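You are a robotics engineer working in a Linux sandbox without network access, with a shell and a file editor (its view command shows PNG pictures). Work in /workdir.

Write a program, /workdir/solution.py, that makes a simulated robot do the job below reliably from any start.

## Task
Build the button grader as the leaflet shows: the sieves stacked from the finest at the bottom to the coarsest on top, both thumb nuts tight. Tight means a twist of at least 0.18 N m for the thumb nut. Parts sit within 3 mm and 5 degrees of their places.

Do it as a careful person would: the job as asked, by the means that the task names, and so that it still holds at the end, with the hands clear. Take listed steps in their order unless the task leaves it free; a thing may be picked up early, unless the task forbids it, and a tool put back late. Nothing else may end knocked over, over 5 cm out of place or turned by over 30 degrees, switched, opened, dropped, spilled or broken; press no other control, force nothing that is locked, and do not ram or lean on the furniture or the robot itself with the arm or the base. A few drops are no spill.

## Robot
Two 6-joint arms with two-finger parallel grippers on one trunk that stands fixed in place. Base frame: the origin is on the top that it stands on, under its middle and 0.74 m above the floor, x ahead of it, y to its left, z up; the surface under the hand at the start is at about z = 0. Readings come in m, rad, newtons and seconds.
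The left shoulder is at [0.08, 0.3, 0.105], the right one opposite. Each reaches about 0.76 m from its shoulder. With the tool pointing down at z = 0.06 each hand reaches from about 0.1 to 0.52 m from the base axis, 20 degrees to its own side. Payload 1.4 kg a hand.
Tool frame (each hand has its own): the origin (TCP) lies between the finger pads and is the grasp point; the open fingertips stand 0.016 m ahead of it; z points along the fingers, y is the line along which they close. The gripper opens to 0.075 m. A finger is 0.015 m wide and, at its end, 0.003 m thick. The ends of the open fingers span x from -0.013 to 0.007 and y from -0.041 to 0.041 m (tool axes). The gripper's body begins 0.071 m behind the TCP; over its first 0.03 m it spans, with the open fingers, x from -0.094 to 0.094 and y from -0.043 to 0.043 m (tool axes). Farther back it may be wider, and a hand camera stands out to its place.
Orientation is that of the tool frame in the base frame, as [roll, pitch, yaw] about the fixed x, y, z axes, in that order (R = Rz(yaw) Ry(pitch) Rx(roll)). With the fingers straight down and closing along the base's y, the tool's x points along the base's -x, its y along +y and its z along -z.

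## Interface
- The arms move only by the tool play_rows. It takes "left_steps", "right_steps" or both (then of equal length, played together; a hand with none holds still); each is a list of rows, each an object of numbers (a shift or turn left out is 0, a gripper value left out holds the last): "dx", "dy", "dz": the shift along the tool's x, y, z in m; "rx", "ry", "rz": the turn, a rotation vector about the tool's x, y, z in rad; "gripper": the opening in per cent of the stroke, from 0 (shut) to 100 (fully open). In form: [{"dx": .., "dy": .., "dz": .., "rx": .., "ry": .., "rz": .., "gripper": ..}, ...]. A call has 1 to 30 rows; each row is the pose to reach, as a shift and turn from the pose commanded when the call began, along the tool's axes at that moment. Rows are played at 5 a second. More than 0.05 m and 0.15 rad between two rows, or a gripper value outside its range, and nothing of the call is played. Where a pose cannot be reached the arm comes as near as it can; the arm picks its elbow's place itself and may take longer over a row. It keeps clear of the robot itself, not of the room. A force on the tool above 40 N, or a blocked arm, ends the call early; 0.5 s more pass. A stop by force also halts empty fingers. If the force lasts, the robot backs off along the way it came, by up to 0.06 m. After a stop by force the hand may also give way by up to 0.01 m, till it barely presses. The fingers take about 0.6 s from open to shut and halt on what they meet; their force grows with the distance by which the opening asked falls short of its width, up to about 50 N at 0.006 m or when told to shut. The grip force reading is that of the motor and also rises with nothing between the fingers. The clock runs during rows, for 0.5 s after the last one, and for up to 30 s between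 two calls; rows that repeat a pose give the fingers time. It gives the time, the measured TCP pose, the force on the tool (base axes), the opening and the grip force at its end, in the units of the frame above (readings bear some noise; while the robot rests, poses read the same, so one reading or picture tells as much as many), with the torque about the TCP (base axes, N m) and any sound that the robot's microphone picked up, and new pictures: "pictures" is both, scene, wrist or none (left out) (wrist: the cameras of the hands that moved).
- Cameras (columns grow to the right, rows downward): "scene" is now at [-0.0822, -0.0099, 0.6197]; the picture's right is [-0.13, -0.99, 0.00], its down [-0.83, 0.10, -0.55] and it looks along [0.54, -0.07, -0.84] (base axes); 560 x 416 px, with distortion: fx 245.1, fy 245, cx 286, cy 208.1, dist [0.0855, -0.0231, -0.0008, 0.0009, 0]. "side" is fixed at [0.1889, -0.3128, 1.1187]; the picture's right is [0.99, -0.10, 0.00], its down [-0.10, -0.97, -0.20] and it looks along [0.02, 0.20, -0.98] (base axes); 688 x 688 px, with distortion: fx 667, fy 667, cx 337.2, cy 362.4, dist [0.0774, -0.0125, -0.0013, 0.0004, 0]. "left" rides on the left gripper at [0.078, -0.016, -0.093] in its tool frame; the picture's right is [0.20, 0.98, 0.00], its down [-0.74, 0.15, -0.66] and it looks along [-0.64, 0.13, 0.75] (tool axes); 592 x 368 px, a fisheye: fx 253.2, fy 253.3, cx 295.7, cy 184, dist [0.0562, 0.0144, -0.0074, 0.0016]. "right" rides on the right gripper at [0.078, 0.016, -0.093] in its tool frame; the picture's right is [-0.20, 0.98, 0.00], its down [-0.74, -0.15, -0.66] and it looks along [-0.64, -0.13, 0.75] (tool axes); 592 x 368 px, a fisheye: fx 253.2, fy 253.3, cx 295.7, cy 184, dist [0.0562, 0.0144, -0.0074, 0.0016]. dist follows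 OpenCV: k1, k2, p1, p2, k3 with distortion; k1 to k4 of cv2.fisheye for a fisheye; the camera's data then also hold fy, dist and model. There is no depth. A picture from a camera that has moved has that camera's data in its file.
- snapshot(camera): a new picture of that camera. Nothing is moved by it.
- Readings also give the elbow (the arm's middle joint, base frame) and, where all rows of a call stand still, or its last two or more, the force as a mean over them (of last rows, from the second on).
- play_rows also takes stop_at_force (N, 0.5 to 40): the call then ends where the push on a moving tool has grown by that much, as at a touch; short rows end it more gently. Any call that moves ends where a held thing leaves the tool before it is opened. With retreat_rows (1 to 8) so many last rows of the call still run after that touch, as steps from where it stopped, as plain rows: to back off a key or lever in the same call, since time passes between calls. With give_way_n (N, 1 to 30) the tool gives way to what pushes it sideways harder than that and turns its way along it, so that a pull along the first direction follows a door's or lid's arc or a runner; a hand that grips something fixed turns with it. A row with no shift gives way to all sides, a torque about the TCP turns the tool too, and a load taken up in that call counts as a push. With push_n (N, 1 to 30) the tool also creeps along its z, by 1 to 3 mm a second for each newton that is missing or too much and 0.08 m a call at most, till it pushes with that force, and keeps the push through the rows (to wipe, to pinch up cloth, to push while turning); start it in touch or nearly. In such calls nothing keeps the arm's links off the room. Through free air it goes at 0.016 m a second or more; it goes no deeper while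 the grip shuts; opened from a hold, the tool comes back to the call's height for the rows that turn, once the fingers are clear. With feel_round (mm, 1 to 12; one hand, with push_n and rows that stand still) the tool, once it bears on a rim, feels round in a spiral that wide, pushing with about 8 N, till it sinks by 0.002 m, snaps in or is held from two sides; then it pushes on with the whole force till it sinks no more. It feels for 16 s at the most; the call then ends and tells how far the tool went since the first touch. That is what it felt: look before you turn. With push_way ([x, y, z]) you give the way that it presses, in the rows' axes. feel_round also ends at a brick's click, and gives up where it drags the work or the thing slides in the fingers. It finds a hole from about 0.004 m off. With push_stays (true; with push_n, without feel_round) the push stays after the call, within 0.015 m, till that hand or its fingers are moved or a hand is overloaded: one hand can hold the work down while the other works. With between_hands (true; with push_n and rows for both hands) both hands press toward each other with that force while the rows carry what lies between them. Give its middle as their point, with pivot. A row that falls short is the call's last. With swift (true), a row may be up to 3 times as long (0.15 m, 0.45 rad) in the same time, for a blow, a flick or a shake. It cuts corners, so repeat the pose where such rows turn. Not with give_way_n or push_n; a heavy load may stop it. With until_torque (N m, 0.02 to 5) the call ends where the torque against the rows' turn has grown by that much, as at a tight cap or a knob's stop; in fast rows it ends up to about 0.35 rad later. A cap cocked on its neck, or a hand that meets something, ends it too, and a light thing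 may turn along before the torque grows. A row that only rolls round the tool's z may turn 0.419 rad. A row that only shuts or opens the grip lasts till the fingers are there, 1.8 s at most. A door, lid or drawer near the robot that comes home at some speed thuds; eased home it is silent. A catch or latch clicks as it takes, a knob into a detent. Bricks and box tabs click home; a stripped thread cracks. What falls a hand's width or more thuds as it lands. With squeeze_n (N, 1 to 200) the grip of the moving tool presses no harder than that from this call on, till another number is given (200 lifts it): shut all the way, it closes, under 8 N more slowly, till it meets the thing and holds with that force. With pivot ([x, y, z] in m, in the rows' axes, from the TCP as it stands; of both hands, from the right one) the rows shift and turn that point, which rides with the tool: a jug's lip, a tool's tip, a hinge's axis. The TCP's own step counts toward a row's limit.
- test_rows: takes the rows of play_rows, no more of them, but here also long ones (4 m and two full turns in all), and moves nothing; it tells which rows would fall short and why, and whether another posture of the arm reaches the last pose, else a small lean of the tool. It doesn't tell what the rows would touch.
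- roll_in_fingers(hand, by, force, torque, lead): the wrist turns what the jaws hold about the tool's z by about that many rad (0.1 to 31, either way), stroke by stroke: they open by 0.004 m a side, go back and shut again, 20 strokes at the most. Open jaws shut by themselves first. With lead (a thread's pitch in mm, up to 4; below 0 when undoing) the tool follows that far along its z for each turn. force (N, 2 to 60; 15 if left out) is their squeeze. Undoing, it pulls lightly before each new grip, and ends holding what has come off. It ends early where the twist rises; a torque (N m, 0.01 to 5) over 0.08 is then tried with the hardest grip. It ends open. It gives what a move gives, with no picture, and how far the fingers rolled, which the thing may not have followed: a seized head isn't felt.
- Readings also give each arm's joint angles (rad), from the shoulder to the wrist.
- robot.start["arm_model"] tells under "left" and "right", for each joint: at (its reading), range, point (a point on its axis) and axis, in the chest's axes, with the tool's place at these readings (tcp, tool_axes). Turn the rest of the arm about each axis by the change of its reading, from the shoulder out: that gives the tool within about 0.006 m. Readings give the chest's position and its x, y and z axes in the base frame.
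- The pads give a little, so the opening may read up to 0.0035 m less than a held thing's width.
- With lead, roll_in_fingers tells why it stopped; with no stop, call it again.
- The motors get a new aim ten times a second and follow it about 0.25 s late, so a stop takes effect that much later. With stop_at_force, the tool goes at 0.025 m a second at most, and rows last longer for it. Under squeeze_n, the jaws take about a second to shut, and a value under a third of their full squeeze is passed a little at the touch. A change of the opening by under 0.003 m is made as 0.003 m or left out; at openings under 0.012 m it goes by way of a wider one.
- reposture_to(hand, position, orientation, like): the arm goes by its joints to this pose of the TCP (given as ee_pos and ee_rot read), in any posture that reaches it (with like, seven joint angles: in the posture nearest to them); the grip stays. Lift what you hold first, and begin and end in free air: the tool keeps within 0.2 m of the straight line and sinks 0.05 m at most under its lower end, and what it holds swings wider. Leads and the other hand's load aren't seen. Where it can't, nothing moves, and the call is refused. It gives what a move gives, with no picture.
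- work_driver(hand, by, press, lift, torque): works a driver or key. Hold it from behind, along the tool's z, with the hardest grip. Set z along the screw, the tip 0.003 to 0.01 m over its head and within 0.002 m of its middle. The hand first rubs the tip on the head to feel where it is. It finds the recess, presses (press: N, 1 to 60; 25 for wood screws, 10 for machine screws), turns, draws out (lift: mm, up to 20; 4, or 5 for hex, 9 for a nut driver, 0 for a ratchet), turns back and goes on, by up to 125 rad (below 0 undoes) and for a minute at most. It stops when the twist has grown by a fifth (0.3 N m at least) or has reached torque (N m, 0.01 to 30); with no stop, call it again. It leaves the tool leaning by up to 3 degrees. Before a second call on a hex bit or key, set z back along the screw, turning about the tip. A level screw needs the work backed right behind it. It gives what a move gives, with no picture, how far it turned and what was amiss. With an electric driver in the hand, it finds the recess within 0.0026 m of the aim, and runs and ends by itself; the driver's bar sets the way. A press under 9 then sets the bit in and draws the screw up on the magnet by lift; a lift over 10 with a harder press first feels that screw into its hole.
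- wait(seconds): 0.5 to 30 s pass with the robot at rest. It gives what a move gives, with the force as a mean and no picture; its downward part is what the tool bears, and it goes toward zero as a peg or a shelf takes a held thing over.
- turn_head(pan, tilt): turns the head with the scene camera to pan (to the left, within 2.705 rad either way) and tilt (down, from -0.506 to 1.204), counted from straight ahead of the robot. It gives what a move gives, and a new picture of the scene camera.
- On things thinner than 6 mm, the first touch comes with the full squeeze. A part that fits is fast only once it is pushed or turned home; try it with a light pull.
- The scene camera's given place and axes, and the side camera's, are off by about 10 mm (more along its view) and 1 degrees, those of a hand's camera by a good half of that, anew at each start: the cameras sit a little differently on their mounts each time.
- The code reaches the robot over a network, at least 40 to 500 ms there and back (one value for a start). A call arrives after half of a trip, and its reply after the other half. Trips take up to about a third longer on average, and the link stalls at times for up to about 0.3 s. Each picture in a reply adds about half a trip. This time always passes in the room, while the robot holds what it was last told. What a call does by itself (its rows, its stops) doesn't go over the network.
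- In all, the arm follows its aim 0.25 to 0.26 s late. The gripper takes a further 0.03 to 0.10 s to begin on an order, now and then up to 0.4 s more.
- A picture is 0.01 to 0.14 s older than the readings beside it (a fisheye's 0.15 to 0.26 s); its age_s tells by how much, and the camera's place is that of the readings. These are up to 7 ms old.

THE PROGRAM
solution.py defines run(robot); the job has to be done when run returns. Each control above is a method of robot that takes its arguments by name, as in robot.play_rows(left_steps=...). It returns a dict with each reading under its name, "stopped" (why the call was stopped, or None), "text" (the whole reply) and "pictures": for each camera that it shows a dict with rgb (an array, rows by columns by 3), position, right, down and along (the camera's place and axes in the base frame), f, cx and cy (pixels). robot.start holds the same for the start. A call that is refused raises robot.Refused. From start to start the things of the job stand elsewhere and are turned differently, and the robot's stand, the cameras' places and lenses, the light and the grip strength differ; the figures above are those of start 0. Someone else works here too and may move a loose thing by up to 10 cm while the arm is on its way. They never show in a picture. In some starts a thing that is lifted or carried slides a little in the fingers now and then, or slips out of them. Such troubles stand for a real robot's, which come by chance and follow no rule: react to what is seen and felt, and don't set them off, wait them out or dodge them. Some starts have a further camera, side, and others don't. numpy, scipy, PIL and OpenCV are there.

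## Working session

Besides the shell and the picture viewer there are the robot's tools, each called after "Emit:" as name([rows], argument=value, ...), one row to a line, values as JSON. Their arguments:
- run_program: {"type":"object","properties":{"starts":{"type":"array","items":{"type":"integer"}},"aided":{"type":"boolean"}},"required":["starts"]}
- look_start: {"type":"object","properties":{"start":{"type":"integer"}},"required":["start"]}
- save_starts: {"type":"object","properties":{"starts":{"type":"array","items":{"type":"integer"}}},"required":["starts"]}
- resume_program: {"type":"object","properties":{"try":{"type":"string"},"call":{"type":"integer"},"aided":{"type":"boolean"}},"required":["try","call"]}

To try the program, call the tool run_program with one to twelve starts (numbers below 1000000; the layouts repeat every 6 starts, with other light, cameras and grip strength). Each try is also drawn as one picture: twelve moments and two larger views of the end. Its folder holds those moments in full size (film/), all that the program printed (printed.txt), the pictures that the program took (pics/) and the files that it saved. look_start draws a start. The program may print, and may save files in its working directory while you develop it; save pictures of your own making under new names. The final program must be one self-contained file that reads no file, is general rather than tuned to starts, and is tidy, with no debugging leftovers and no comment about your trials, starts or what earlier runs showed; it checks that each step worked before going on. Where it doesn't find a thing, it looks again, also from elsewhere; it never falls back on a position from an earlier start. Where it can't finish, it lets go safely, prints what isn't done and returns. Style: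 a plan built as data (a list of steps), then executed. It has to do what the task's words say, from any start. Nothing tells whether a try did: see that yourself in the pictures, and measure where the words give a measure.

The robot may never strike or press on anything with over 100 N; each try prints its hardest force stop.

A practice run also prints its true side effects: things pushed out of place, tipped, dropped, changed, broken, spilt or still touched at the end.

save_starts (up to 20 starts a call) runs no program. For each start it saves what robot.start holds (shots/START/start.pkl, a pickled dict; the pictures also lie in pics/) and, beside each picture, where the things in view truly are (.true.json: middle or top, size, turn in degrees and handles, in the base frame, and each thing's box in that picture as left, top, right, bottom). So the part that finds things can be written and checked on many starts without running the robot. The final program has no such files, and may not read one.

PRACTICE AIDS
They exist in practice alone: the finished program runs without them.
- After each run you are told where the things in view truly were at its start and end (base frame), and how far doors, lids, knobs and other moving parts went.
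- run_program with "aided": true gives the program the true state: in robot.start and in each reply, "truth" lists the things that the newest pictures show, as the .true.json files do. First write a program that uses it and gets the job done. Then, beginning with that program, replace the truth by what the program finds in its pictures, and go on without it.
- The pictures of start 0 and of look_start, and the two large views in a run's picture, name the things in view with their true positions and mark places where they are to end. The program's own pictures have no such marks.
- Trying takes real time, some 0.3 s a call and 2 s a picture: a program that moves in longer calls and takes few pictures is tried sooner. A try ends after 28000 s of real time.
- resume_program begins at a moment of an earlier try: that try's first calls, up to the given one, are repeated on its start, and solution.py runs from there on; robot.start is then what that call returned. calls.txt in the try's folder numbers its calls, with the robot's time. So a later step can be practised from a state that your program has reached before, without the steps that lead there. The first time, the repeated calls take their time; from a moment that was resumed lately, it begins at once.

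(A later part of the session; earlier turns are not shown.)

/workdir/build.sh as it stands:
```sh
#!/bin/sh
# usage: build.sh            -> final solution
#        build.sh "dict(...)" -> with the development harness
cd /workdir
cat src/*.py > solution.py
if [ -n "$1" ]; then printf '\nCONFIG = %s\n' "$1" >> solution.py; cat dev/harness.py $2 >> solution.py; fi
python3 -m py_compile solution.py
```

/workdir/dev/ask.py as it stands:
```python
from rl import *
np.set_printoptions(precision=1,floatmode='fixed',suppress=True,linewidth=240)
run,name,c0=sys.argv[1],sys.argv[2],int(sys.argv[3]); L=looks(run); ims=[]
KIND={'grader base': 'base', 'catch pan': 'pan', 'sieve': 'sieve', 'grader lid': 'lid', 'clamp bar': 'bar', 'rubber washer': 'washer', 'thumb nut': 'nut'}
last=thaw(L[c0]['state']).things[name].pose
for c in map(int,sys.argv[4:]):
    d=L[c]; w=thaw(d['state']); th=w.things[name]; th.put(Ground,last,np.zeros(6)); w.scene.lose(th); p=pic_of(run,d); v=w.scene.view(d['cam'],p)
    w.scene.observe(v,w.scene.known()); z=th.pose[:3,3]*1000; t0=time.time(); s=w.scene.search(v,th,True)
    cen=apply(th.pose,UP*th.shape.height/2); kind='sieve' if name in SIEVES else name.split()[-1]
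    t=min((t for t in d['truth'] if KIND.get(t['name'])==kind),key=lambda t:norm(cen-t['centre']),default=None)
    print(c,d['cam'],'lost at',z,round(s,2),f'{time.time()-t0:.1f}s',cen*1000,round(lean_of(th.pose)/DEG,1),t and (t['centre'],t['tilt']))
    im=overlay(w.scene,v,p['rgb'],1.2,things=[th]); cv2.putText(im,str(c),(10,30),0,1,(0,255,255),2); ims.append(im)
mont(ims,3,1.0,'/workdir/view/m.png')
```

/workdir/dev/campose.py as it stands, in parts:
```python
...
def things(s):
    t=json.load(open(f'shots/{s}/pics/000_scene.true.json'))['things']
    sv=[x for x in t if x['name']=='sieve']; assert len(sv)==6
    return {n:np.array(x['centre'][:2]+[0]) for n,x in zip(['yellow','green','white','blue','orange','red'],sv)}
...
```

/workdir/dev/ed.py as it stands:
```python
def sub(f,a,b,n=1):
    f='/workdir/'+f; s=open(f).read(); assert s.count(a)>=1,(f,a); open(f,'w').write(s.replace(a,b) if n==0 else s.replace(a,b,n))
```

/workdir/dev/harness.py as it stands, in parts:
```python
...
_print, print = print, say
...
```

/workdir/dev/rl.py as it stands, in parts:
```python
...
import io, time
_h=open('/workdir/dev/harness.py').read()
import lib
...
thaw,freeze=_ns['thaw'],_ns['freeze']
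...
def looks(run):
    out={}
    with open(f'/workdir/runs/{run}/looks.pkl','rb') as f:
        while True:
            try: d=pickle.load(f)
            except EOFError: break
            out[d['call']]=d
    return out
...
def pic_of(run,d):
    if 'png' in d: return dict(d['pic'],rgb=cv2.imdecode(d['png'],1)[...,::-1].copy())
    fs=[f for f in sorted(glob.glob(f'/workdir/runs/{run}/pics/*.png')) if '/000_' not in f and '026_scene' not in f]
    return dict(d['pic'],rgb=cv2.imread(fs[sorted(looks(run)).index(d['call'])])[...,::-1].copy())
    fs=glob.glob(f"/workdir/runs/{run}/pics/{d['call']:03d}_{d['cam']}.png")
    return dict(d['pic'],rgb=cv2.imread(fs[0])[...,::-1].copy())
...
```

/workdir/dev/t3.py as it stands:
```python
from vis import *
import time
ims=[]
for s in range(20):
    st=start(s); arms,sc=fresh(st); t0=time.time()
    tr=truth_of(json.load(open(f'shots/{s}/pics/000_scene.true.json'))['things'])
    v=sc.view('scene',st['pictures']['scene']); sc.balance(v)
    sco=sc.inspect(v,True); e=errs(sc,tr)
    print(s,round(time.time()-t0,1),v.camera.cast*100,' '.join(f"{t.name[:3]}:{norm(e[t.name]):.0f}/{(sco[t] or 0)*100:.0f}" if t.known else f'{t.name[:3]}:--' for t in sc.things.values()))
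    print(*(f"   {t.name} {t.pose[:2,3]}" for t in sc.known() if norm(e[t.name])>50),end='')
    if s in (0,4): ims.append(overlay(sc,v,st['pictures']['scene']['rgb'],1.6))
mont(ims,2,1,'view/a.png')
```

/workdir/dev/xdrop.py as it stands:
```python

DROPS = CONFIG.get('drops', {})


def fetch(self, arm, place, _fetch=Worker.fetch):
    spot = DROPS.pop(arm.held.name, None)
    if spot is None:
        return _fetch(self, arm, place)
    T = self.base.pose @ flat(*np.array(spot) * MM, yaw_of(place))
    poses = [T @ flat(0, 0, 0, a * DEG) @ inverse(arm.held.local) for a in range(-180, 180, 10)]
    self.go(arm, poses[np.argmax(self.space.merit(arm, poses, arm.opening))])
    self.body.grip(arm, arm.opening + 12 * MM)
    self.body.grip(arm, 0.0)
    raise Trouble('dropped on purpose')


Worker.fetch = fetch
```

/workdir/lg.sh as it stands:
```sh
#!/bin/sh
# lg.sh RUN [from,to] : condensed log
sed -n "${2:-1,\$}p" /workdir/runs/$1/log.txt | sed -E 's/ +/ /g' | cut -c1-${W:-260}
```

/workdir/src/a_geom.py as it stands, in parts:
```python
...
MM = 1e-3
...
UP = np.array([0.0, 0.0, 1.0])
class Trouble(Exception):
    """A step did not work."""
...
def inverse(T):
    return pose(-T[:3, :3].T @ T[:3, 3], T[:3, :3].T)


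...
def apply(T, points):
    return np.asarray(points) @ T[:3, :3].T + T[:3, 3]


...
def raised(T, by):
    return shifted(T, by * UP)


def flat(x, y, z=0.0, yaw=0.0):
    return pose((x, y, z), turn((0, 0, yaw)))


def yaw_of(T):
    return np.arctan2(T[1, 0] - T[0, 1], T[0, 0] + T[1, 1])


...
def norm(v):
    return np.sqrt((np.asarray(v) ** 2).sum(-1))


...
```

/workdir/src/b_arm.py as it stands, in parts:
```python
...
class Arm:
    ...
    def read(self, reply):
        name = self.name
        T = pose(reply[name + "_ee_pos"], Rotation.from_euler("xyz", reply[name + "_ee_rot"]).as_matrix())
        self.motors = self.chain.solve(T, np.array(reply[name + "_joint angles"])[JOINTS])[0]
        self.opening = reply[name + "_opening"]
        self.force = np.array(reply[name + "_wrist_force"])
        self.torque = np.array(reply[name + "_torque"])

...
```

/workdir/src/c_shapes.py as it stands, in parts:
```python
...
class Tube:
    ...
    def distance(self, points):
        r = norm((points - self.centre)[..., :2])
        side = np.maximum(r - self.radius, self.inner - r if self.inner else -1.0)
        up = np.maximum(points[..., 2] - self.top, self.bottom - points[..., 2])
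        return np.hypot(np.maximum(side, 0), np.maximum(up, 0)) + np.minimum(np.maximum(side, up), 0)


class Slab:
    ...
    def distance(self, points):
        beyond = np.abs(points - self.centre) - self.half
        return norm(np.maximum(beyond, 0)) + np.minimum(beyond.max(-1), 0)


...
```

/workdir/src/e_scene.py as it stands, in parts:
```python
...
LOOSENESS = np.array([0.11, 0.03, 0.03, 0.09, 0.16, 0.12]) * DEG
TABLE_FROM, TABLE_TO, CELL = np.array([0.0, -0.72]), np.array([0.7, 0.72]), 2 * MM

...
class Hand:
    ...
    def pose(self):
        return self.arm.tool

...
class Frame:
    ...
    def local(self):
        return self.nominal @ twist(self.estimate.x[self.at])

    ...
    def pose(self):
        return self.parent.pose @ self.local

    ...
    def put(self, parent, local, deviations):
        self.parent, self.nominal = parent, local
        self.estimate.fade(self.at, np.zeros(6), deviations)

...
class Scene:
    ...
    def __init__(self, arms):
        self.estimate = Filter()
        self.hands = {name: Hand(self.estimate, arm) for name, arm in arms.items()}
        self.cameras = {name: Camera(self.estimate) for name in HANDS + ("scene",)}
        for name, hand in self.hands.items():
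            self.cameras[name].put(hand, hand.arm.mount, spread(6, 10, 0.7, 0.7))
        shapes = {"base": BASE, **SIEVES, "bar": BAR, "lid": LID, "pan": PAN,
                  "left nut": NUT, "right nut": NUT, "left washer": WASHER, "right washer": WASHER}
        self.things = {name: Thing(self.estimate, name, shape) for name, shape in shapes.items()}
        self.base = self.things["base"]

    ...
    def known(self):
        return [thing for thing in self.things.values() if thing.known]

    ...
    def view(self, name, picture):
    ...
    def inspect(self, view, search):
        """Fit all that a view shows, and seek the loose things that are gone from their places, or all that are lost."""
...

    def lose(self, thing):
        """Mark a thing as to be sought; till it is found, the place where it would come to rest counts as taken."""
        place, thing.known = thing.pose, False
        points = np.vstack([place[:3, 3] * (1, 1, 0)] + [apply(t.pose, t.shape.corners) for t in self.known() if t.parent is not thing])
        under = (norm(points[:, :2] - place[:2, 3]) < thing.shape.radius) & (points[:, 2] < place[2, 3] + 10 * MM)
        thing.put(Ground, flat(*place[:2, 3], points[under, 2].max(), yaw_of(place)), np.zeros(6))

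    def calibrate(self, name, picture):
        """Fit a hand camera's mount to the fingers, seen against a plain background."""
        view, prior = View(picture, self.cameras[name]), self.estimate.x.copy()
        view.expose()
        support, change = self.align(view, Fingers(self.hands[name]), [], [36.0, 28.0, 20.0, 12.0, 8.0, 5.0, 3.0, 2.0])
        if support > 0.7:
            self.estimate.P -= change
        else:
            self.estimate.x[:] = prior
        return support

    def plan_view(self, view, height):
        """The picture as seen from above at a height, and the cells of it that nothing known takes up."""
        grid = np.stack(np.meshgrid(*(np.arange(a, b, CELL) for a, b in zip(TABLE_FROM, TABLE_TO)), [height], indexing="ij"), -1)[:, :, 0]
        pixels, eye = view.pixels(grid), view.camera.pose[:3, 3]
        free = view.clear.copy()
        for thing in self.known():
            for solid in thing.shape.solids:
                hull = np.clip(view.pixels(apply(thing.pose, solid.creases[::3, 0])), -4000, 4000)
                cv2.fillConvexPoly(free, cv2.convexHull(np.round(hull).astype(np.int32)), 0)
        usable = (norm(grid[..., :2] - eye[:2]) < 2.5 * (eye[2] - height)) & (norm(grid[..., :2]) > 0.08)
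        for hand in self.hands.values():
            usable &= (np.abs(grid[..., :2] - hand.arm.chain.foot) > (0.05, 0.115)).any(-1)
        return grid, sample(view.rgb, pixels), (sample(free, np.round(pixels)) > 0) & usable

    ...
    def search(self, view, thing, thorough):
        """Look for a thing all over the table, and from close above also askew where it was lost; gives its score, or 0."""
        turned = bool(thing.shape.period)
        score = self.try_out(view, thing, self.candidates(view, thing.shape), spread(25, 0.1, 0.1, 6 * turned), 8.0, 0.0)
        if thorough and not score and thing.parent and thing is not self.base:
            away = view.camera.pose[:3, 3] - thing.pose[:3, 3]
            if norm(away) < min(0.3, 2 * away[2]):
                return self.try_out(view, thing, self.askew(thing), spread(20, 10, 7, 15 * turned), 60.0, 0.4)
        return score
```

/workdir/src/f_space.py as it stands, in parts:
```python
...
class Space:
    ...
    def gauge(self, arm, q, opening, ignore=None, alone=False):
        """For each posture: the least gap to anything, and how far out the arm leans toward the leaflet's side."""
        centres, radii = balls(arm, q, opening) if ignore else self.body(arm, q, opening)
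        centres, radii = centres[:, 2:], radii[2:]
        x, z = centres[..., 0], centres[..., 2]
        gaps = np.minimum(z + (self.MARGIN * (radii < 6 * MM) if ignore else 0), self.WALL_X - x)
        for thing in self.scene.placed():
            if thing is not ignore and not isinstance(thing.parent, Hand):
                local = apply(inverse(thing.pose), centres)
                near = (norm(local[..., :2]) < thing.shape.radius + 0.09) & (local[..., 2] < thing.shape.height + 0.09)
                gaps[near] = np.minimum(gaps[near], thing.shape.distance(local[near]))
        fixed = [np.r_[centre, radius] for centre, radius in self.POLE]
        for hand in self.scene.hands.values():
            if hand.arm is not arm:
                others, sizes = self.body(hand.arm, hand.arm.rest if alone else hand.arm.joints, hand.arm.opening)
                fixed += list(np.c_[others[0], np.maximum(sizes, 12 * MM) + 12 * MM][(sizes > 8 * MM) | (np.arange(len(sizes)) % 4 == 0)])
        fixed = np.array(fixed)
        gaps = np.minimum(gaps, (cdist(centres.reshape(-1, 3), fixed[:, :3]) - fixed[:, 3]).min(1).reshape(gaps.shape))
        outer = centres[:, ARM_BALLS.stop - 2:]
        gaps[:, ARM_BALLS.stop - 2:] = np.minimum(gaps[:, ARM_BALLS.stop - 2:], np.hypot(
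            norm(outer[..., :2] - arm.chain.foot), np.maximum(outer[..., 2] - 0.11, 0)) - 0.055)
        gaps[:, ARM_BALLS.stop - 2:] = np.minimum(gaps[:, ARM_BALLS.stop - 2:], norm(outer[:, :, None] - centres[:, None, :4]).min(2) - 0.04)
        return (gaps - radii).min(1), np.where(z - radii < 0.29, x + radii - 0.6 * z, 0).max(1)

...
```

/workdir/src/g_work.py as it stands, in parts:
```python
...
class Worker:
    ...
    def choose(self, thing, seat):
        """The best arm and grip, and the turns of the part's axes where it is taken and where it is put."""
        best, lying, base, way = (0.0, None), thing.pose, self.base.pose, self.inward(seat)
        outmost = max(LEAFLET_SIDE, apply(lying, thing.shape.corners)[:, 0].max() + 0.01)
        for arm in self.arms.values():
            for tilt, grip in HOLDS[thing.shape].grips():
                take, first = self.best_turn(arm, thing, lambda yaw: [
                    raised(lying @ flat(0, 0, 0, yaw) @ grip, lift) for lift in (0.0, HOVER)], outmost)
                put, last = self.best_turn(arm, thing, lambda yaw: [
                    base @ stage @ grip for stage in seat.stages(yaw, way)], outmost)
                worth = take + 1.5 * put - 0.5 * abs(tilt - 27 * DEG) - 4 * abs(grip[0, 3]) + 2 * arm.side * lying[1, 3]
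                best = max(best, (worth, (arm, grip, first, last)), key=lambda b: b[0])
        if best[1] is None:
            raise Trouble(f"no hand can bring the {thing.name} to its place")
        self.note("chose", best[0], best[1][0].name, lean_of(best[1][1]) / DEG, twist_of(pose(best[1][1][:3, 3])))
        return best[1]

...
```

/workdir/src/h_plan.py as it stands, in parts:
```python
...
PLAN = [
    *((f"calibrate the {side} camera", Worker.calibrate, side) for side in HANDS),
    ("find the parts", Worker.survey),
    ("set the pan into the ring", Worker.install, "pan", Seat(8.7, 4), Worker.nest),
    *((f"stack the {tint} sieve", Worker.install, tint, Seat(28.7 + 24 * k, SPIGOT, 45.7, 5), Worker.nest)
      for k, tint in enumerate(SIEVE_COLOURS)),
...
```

```bash
cd /workdir && python3 - <<'E'
import sys; sys.path.insert(0,'dev')
from ed import sub
sub('src/f_space.py','''        gaps = np.minimum(z + (self.MARGIN * (radii < 6 * MM) if ignore else 0), self.WALL_X - x)
''','''        gaps = np.minimum(z + tips, self.WALL_X - x)
''')
sub('src/f_space.py','''        x, z = centres[..., 0], centres[..., 2]
''','''        x, z, tips = centres[..., 0], centres[..., 2], self.MARGIN * (radii < 6 * MM) * bool(ignore)
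''')
sub('src/f_space.py','''                local = apply(inverse(thing.pose), centres)
''','''                local = apply(inverse(thing.pose), centres)
                if ignore and ignore.propped and thing is self.scene.base:
                    local[..., 2] += tips * (z < 30 * MM)
''')
sub('src/f_space.py','''        """For each posture: the least gap to anything, and how far out the arm leans toward the leaflet's side."""''','''        """For each posture: the least gap to anything, and how far out the arm leans toward the leaflet's side.

        At a part that is to be gripped, the fingertips may come close to the table or plate under it."""''')
E
python3 - <<'E'
import sys; sys.path.insert(0,'/workdir/dev')
from rl import *
L=looks('027_start19'); d=L[555]; w=thaw(d['state']); v=w.scene.view(d['cam'],pic_of('027_start19',d)); w.scene.inspect(v,True); th=w.things['left washer']
print(th.known,(inverse(w.base.pose)@th.pose)[:3,3]*1000)
Worker.note=lambda s,*a:print(a)
seat=PLAN[12][3]
for x,y in ((81,29),(81,40),(70,45),(95,45),(60,50),(-70,45),(-90,-40),(70,-45),(100,20),(40,58)):
    th.put(Ground,w.base.pose@flat(x*MM,y*MM,8.3*MM),np.zeros(6))
    try: w.choose(th,seat)
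    except Trouble as e: print(x,y,e)
E
python3 dev/ask.py 027_start19 "left washer" 498 498 504 508 514 555
```

```text
True [73.8 45.8  8.9]
('chose', np.float64(3.4293507048515393), 'left', np.float64(130.0), array([-0.0,  0.0,  0.0,  0.0,  0.0,  0.0]))
('chose', np.float64(3.5537200450933826), 'left', np.float64(130.0), array([-0.0,  0.0,  0.0,  0.0,  0.0,  0.0]))
('chose', np.float64(3.4347188319680337), 'left', np.float64(130.0), array([-0.0,  0.0,  0.0,  0.0,  0.0,  0.0]))
('chose', np.float64(3.920255889752895), 'left', np.float64(135.0), array([-0.0,  0.0,  0.0,  0.0,  0.0,  0.0]))
('chose', np.float64(3.7048064578526367), 'left', np.float64(130.0), array([-0.0,  0.0,  0.0,  0.0,  0.0,  0.0]))
('chose', np.float64(3.778270718369172), 'right', np.float64(130.0), array([-0.0,  0.0,  0.0,  0.0,  0.0,  0.0]))
('chose', np.float64(3.1680359618258582), 'right', np.float64(130.0), array([-0.0,  0.0,  0.0,  0.0,  0.0,  0.0]))
70 -45 no hand can bring the left washer to its place
('chose', np.float64(3.68064246153117), 'left', np.float64(130.0), array([-0.0,  0.0,  0.0,  0.0,  0.0,  0.0]))
('chose', np.float64(3.5620180748557733), 'left', np.float64(135.0), array([-0.0,  0.0,  0.0,  0.0,  0.0,  0.0]))
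498 left lost at [204.2   8.5   0.0] 0.0 0.2s [204.2   8.5   4.8] 0.0 ([0.209, 0.013, 0.014], 0)
504 left lost at [204.2   8.5   0.0] 0.0 0.2s [204.2   8.5   4.8] 0.0 ([0.209, 0.013, 0.014], 0)
508 right lost at [204.2   8.5   0.0] 0.0 0.2s [204.2   8.5   4.8] 0.0 ([0.209, 0.013, 0.014], 0)
514 right lost at [204.2   8.5   0.0] 0.0 0.2s [204.2   8.5   4.8] 0.0 ([0.209, 0.013, 0.014], 0)
555 left lost at [204.2   8.5   0.0] 0.82 0.2s [205.2   8.2  14.3] 2.1 ([0.209, 0.013, 0.014], 0)
```

View /workdir/view/m.png

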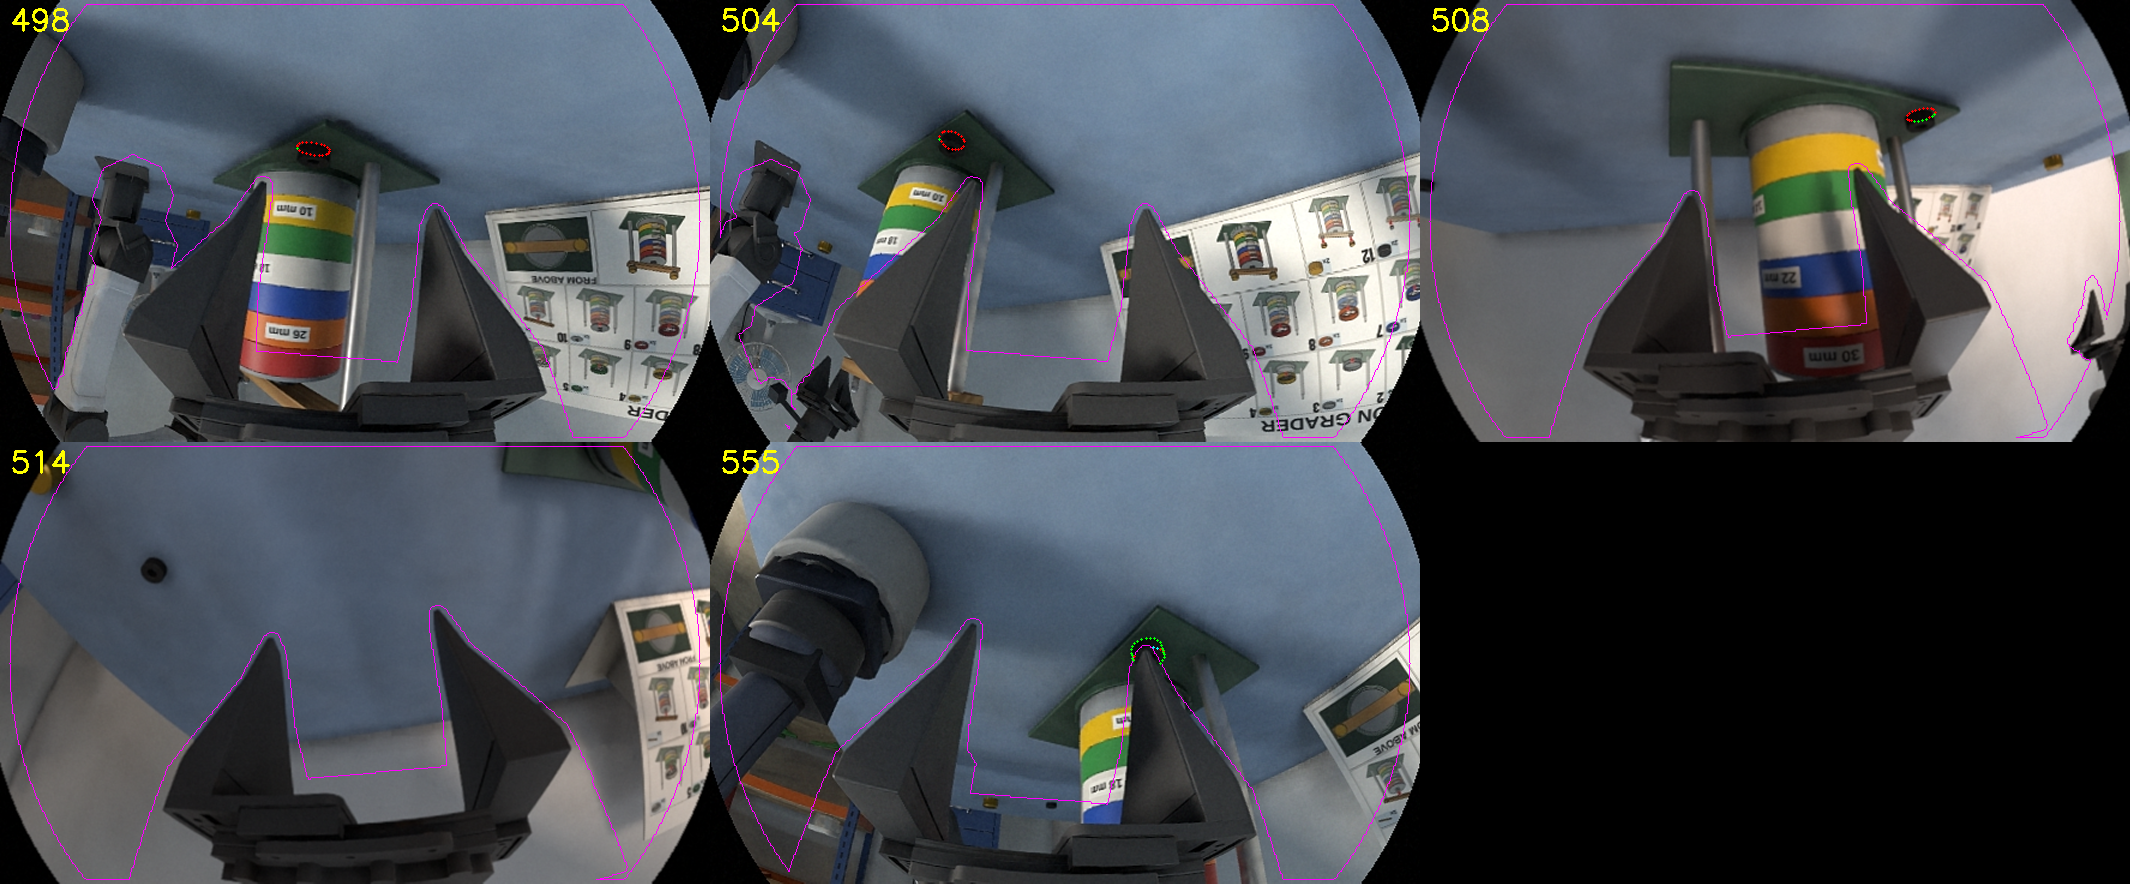

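```bash
cd /workdir && sed -i 's/if norm(away) < min(0.3, 2 \* away\[2\]):/if norm(away) < min(0.3, 4 * away[2]):/; s/and from close above also askew/and from close by also askew/' src/e_scene.py && python3 dev/ask.py 027_start19 "left washer" 498 498 504 508; ls runs/027_start19/ck*; grep STEP runs/027_start19/log.txt
```

```text
498 left lost at [204.2   8.5   0.0] 0.86 0.2s [205.0  10.2  14.9] 1.2 ([0.209, 0.013, 0.014], 0)
504 left lost at [204.2   8.5   0.0] 0.0 0.2s [204.2   8.5   4.8] 0.0 ([0.209, 0.013, 0.014], 0)
508 right lost at [204.2   8.5   0.0] 0.0 0.2s [204.2   8.5   4.8] 0.0 ([0.209, 0.013, 0.014], 0)
runs/027_start19/ck_207.pkl
runs/027_start19/ck_246.pkl
runs/027_start19/ck_315.pkl
runs/027_start19/ck_371.pkl
runs/027_start19/ck_428.pkl
runs/027_start19/ck_476.pkl
[207 361s] STEP 7 stack the blue sieve t=361 pics=0 cpu=1 real=3
[246 415s] STEP 8 stack the orange sieve t=415 pics=11 cpu=8 real=71
[315 523s] STEP 9 stack the red sieve t=523 pics=28 cpu=19 real=202
[371 620s] STEP 10 put the lid on t=620 pics=42 cpu=31 real=352
[428 708s] STEP 11 put the bar over the studs t=708 pics=56 cpu=40 real=454
[476 778s] STEP 12 put the left washer on t=778 pics=74 cpu=50 real=589
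[555 951s] STEP None let go safely t=951 pics=97 cpu=70 real=775
```

```bash
cd /workdir && ./build.sh "dict(resume=('027_start19',476),last=16,drops={'left washer':(75,50,250),'right washer':(-45,0,250),'left nut':(75,48,265),'right nut':(-125,40,200)})" dev/xdrop.py
```

```text
(no output)
```

Emit:
resume_program(try="027_start19", call=476, aided=true)

```text
start 19: the program ran to its end; ended at 1113 s after 166 calls; force stops 0; side effects: none; picture: runs/028_start19/film.png
truly, at the start (base frame, m): grader base middle [0.246, -0.065, 0.118], turned -96.0 degrees; catch pan middle [0.212, -0.249, 0.013], turned -85.0 degrees; sieve middle [0.369, 0.258, 0.015], turned -111.0 degrees; sieve middle [0.223, -0.397, 0.015], turned -115.0 degrees; sieve middle [0.206, 0.129, 0.015], turned -90.0 degrees; sieve middle [0.407, -0.262, 0.015], turned -88.0 degrees; sieve middle [0.216, 0.269, 0.015], turned -89.0 degrees; sieve middle [0.368, 0.13, 0.015], turned -72.0 degrees; grader lid middle [0.366, -0.397, 0.014], turned -89.0 degrees; clamp bar middle [0.409, -0.083, 0.007], turned -96.0 degrees; rubber washer middle [0.369, 0.392, 0.005], turned -63.0 degrees; rubber washer middle [0.317, -0.476, 0.005], turned -95.0 degrees; thumb nut middle [0.28, 0.367, 0.009], turned -84.0 degrees; thumb nut middle [0.195, -0.517, 0.009], turned -121.0 degrees; leaflet middle [0.554, 0.213, 0.133], turned -90.0 degrees
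truly, at the end (base frame, m): grader base middle [0.246, -0.065, 0.118], turned -96.0 degrees; catch pan middle [0.246, -0.065, 0.022], turned -46.0 degrees; sieve middle [0.246, -0.065, 0.044], turned -145.0 degrees; sieve middle [0.246, -0.065, 0.068], turned -3.0 degrees; sieve middle [0.247, -0.064, 0.092], turned -110.0 degrees; sieve middle [0.247, -0.065, 0.116], turned -29.0 degrees; sieve middle [0.247, -0.065, 0.14], turned -151.0 degrees; sieve middle [0.246, -0.065, 0.164], turned -66.0 degrees; grader lid middle [0.246, -0.065, 0.187], turned -25.0 degrees; clamp bar middle [0.246, -0.066, 0.21], turned -96.0 degrees; rubber washer middle [0.256, 0.02, 0.222], turned 114.0 degrees; rubber washer middle [0.241, -0.11, 0.222], turned -22.0 degrees; thumb nut middle [0.28, 0.367, 0.009], turned -84.0 degrees; thumb nut middle [0.195, -0.517, 0.009], turned -121.0 degrees; leaflet middle [0.554, 0.213, 0.133], turned -90.0 degrees
[493] Trying to put the left washer on: dropped on purpose.
[524] Trying to put the left washer on: the left washer is no longer seen in the fingers.
[593] Trying to put the right washer on: dropped on purpose.
[641] Trying to put the right washer on: no hand can bring the right washer to its place.
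[641] Trying to put the right washer on: no hand can bring the right washer to its place.
[641] Trying to put the right washer on: no hand can bring the right washer to its place.
[641] Trying to put the right washer on: no hand can bring the right washer to its place.
[641] Trying to put the right washer on: no hand can bring the right washer to its place.
[641] Trying to put the right washer on: no hand can bring the right washer to its place.
[642] Not done: put the right washer on; start the left nut; start the right nut.
[642] END t=1113 pics=50 cpu=38 real=469
```

```bash
cd /workdir && W=210 ./lg.sh 028_start19 | sed -E 's/ (yellow|green|white|pan|blue|orange|red):[0-9.]+//g' | awk -F'[][ ]' '($2>=490 && $2<=545) || $2>=590' | cut -c1-170;  python3 dev/ask.py 028_start19 "right washer" 596 596 600 602 641 2>&1 | tail -5
```

```text
[490 804s] look left left washer:0.74 | left washer [ 6.0 -9.4 0.5] tilt 2.1/1; base [-4.0 -5.7 0.6] tilt 0.1/0 yaw -1.0;
[493 816s] Trying to put the left washer on: dropped on purpose.
[496 820s] look left base:0.64 left washer:0.00 | base [-3.9 -5.7 0.6] tilt 0.1/0 yaw -1.1;
[499 828s] look scene base:0.37 left washer:0.00 | base [-3.6 -6.2 0.6] tilt 0.1/0 yaw -1.1;
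[502 834s] look left base:0.69 left washer:0.88 | base [-3.4 -6.2 0.6] tilt 0.1/0 yaw -1.2; left washer [-2.5 -5.2 -0.0] tilt 0.9/0;
[502 834s] chose 3.68 left 130.0 [-9.5 0.0 14.8 0.0 0.0 0.0]
[505 840s] look left base:0.67 left washer:0.86 | base [-3.7 -6.1 0.6] tilt 0.1/0 yaw -1.4; left washer [-2.2 -4.8 0.3] tilt 0.7/0;
[508 845s] look left base:0.59 left washer:0.79 | base [-3.5 -5.9 0.6] tilt 0.1/0 yaw -1.3; left washer [-2.3 -5.2 -0.6] tilt 1.5/0;
[511 849s] look left base:0.72 left washer:1.00 right washer:0.48 | base [-3.4 -6.0 0.6] tilt 0.1/0 yaw -1.2; left washer [-1.9 -4.6 -1.0] tilt 1.9/0;
[520 865s] look left base:0.54 | left washer [-0.5 -5.6 -0.6] tilt 0.7/1; base [-3.4 -5.9 0.6] tilt 0.1/0 yaw -1.1;
[522 867s] look left base:0.59 | left washer [-0.3 -6.0 -1.0] tilt 0.7/1; base [-3.4 -5.9 0.6] tilt 0.1/0 yaw -1.2;
[524 870s] look left base:0.62 | left washer [-0.4 -6.4 -0.4] tilt 0.9/1; base [-3.5 -5.9 0.6] tilt 0.1/0 yaw -1.1;
[524 870s] Trying to put the left washer on: the left washer is no longer seen in the fingers.
[529 887s] chose 4.98 left 150.0 [-6.4 0.0 17.6 0.0 0.0 0.0]
[532 894s] look left left washer:0.90 | base [-3.5 -5.9 0.6] tilt 0.1/0 yaw -1.1; left washer [ 5.5 -5.5 -0.2] tilt 0.0/0;
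[535 898s] look left left washer:0.77 | base [-3.5 -5.9 0.6] tilt 0.1/0 yaw -1.1; left washer [ 5.6 -7.9 -0.2] tilt 0.0/0;
[538 901s] look left left washer:0.78 | base [-3.5 -5.9 0.6] tilt 0.1/0 yaw -1.1; left washer [ 5.6 -8.3 -0.2] tilt 0.0/0;
[542 908s] look left left washer:0.78 | left washer [ 5.3 -8.4 0.3] tilt 1.2/1; base [-3.5 -5.9 0.6] tilt 0.1/0 yaw -1.1;
[545 916s] look left base:0.77 left washer:0.67 | left washer [-1.5 -5.1 -0.1] tilt 0.5/3; base [-3.8 -5.5 0.6] tilt 0.1/0 yaw -1.1;
[590 987s] look right right washer:0.75 | right washer [-12.4 -8.7 0.6] tilt 1.2/1; base [-3.8 -5.2 0.6] tilt 0.1/0 yaw -1.4;
[593 997s] Trying to put the right washer on: dropped on purpose.
[596 1000s] look right base:0.84 lid:0.57 right washer:0.00 | base [-2.7 -6.5 0.6] tilt 0.1/0 yaw -1.4;
[600 1012s] look left base:0.86 right washer:0.00 | base [-2.8 -6.4 0.6] tilt 0.1/0 yaw -1.4;
[602 1014s] look scene base:0.22 right washer:0.00 | base [-2.9 -6.4 0.6] tilt 0.1/0 yaw -1.4;
[605 1019s] look left base:0.66 right washer:0.00 | base [-2.8 -6.3 0.6] tilt 0.1/0 yaw -1.5;
[609 1033s] look right base:0.69 right washer:0.00 | base [-3.5 -6.7 0.6] tilt 0.1/0 yaw -1.5;
[612 1038s] look left right washer:0.00 | base [-3.6 -6.6 0.6] tilt 0.1/0 yaw -1.5;
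[615 1046s] look right base:0.89 right washer:0.00 | base [-3.6 -6.7 0.6] tilt 0.1/0 yaw -1.5;
[618 1051s] look left right washer:0.00 | base [-3.7 -6.5 0.7] tilt 0.1/0 yaw -1.4;
[621 1056s] look right right washer:0.00 | base [-3.8 -6.5 0.7] tilt 0.2/0 yaw -1.5;
[624 1063s] look left base:0.95 right washer:0.00 | base [-3.9 -6.4 0.7] tilt 0.2/0 yaw -1.5;
[628 1075s] look right base:0.75 right washer:0.00 | base [-4.1 -6.5 0.7] tilt 0.2/0 yaw -1.5;
[631 1080s] look left right washer:0.00 | base [-4.1 -6.5 0.7] tilt 0.2/0 yaw -1.5;
[634 1089s] look right base:1.00 right washer:0.00 | base [-4.5 -7.0 0.7] tilt 0.2/0 yaw -1.6;
[637 1095s] look left base:0.81 right washer:0.00 | base [-4.3 -7.0 0.7] tilt 0.2/0 yaw -1.6;
[641 1105s] look right base:0.93 right washer:0.62 | base [-4.4 -7.1 0.7] tilt 0.2/0 yaw -1.7; right washer [ 424.1 29.7 -217.2] tilt 0.0/0;
[641 1105s] Trying to put the right washer on: no hand can bring the right washer to its place.
[641 1105s] Trying to put the right washer on: no hand can bring the right washer to its place.
[641 1105s] Trying to put the right washer on: no hand can bring the right washer to its place.
[641 1105s] Trying to put the right washer on: no hand can bring the right washer to its place.
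[641 1105s] Trying to put the right washer on: no hand can bring the right washer to its place.
[641 1105s] Trying to put the right washer on: no hand can bring the right washer to its place.
[641 1105s] STEP None let go safely t=1105 pics=50 cpu=38 real=463
[642 1113s] Not done: put the right washer on; start the left nut; start the right nut.
[642 1113s] END t=1113 pics=50 cpu=38 real=469
596 right lost at [ 235.4 -114.0  182.3] 0.0 0.2s [ 235.4 -114.0  187.1] 0.0 ([0.241, -0.11, 0.222], 0)
600 left lost at [ 235.4 -114.0  182.4] 0.0 0.2s [ 235.4 -114.0  187.2] 0.0 ([0.241, -0.11, 0.222], 0)
602 scene lost at [ 235.4 -114.0  182.4] 0.0 0.2s [ 235.4 -114.0  187.2] 0.0 ([0.241, -0.11, 0.222], 0)
641 right lost at [ 235.4 -114.0  182.4] 0.63 0.2s [680.3  49.7   4.8] 0.0 ([0.256, 0.02, 0.222], 0)
```

```bash
cd /workdir && python3 - <<'E'
import sys; sys.path.insert(0,'dev')
from ed import sub
f='src/e_scene.py'
s=open(f).read()
a=s.index("    def lose(self, thing):"); b=s.index("    def calibrate(self, name, picture):")
s=s[:a]+'''    def lose(self, thing):
        """Mark a thing as to be sought; till it is found, the place where it would come to rest counts as taken."""
        place, thing.known = flat(*thing.pose[:2, 3], 0.0, yaw_of(thing.pose)), False
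        heights = np.arange(0.0, thing.pose[2, 3] + 10 * MM, 2 * MM)
        column = apply(place, thing.shape.corners * (1, 1, 0)) + heights[:, None, None] * UP
        gaps = [t.shape.distance(apply(inverse(t.pose), column)).min(1) for t in self.known() if t.parent is not thing]
        rest = heights[np.min(gaps + [1 + heights], axis=0) < MM].max(initial=0.0)
        thing.put(Ground, raised(place, rest), np.zeros(6))

'''+s[b:]
open(f,'w').write(s)
sub(f,'''        for hand in self.hands.values():
            usable &= (np.abs(grid[..., :2] - hand.arm.chain.foot) > (0.05, 0.115)).any(-1)
''','''        off = np.array([grid[..., :2] - hand.arm.chain.foot for hand in self.hands.values()])
        usable &= (np.abs(off) > (0.05, 0.115)).any(-1).all(0) & (norm(off).min(0) < REACH)
''')
sub(f,"TABLE_FROM, TABLE_TO, CELL = np.array([0.0, -0.72]), np.array([0.7, 0.72]), 2 * MM","TABLE_FROM, TABLE_TO, CELL, REACH = np.array([0.0, -0.72]), np.array([0.7, 0.72]), 2 * MM, 0.62")
sub('src/g_work.py','''        if best[1] is None:
            raise Trouble(f"no hand can bring''','''        if best[1] is None:
            self.scene.lose(thing)
            raise Trouble(f"no hand can bring''')
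E
python3 dev/t3.py | cut -c1-150 | awk '{print gsub(/--/,"--")}' | tr '\n' ' '; echo; awk '{print gsub(/--/,"--")}' /tmp/t3_new.txt | tr '\n' ' '; echo; python3 - <<'E'
import sys; sys.path.insert(0,'/workdir/dev')
from rl import *
L=looks('028_start19')
for c in (596,600,641):
    d=L[c]; w=thaw(d['state']); th=w.things['right washer']; th.put(Ground,flat(0.2354,-0.114,0.25),np.zeros(6)); w.scene.lose(th); print(th.pose[:3,3])
    v=w.scene.view(d['cam'],pic_of('028_start19',d)); print(w.scene.inspect(v,True).get(th),th.pose[:3,3])
E
./build.sh "dict(resume=('028_start19',575),last=16,drops={'right washer':(-45,0,250),'left nut':(75,48,265),'right nut':(-125,40,200)})" dev/xdrop.py; ls runs/028_start19/ck*
```

```text
3 1 3 1 3 2 3 0 3 2 3 2 3 1 2 2 2 1 3 1 
2 1 3 1 3 2 3 1 3 2 3 2 3 1 2 2 3 2 3 1 
[ 0.2 -0.1  0.2]
0.0 [ 0.2 -0.1  0.2]
[ 0.2 -0.1  0.2]
0.8189650646142506 [ 0.2 -0.1  0.2]
[ 0.2 -0.1  0.2]
0.0 [ 0.2 -0.1  0.2]
runs/028_start19/ck_476.pkl
runs/028_start19/ck_576.pkl
runs/028_start19/ck_642.pkl
```

```bash
cd /workdir && ls && wc -l src/*.py && cat build.sh && ls runs | tail -20
```

```text
__pycache__
build.sh
dev
lg.sh
mont.py
pics
runs
shots
solution.py
src
start0
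view
xb.sh
  138 src/a_geom.py
  277 src/b_arm.py
  150 src/c_shapes.py
  118 src/d_view.py
  533 src/e_scene.py
  160 src/f_space.py
  568 src/g_work.py
   45 src/h_plan.py
 1989 total
#!/bin/sh
# usage: build.sh            -> final solution
#        build.sh "dict(...)" -> with the development harness
cd /workdir
cat src/*.py > solution.py
if [ -n "$1" ]; then printf '\nCONFIG = %s\n' "$1" >> solution.py; cat dev/harness.py $2 >> solution.py; fi
python3 -m py_compile solution.py
025_start10
025_start11
025_start6
025_start7
025_start8
025_start9
026_start12
026_start13
026_start14
026_start15
026_start16
026_start17
026_start18
026_start19
026_start20
026_start21
026_start22
026_start23
027_start19
028_start19
```

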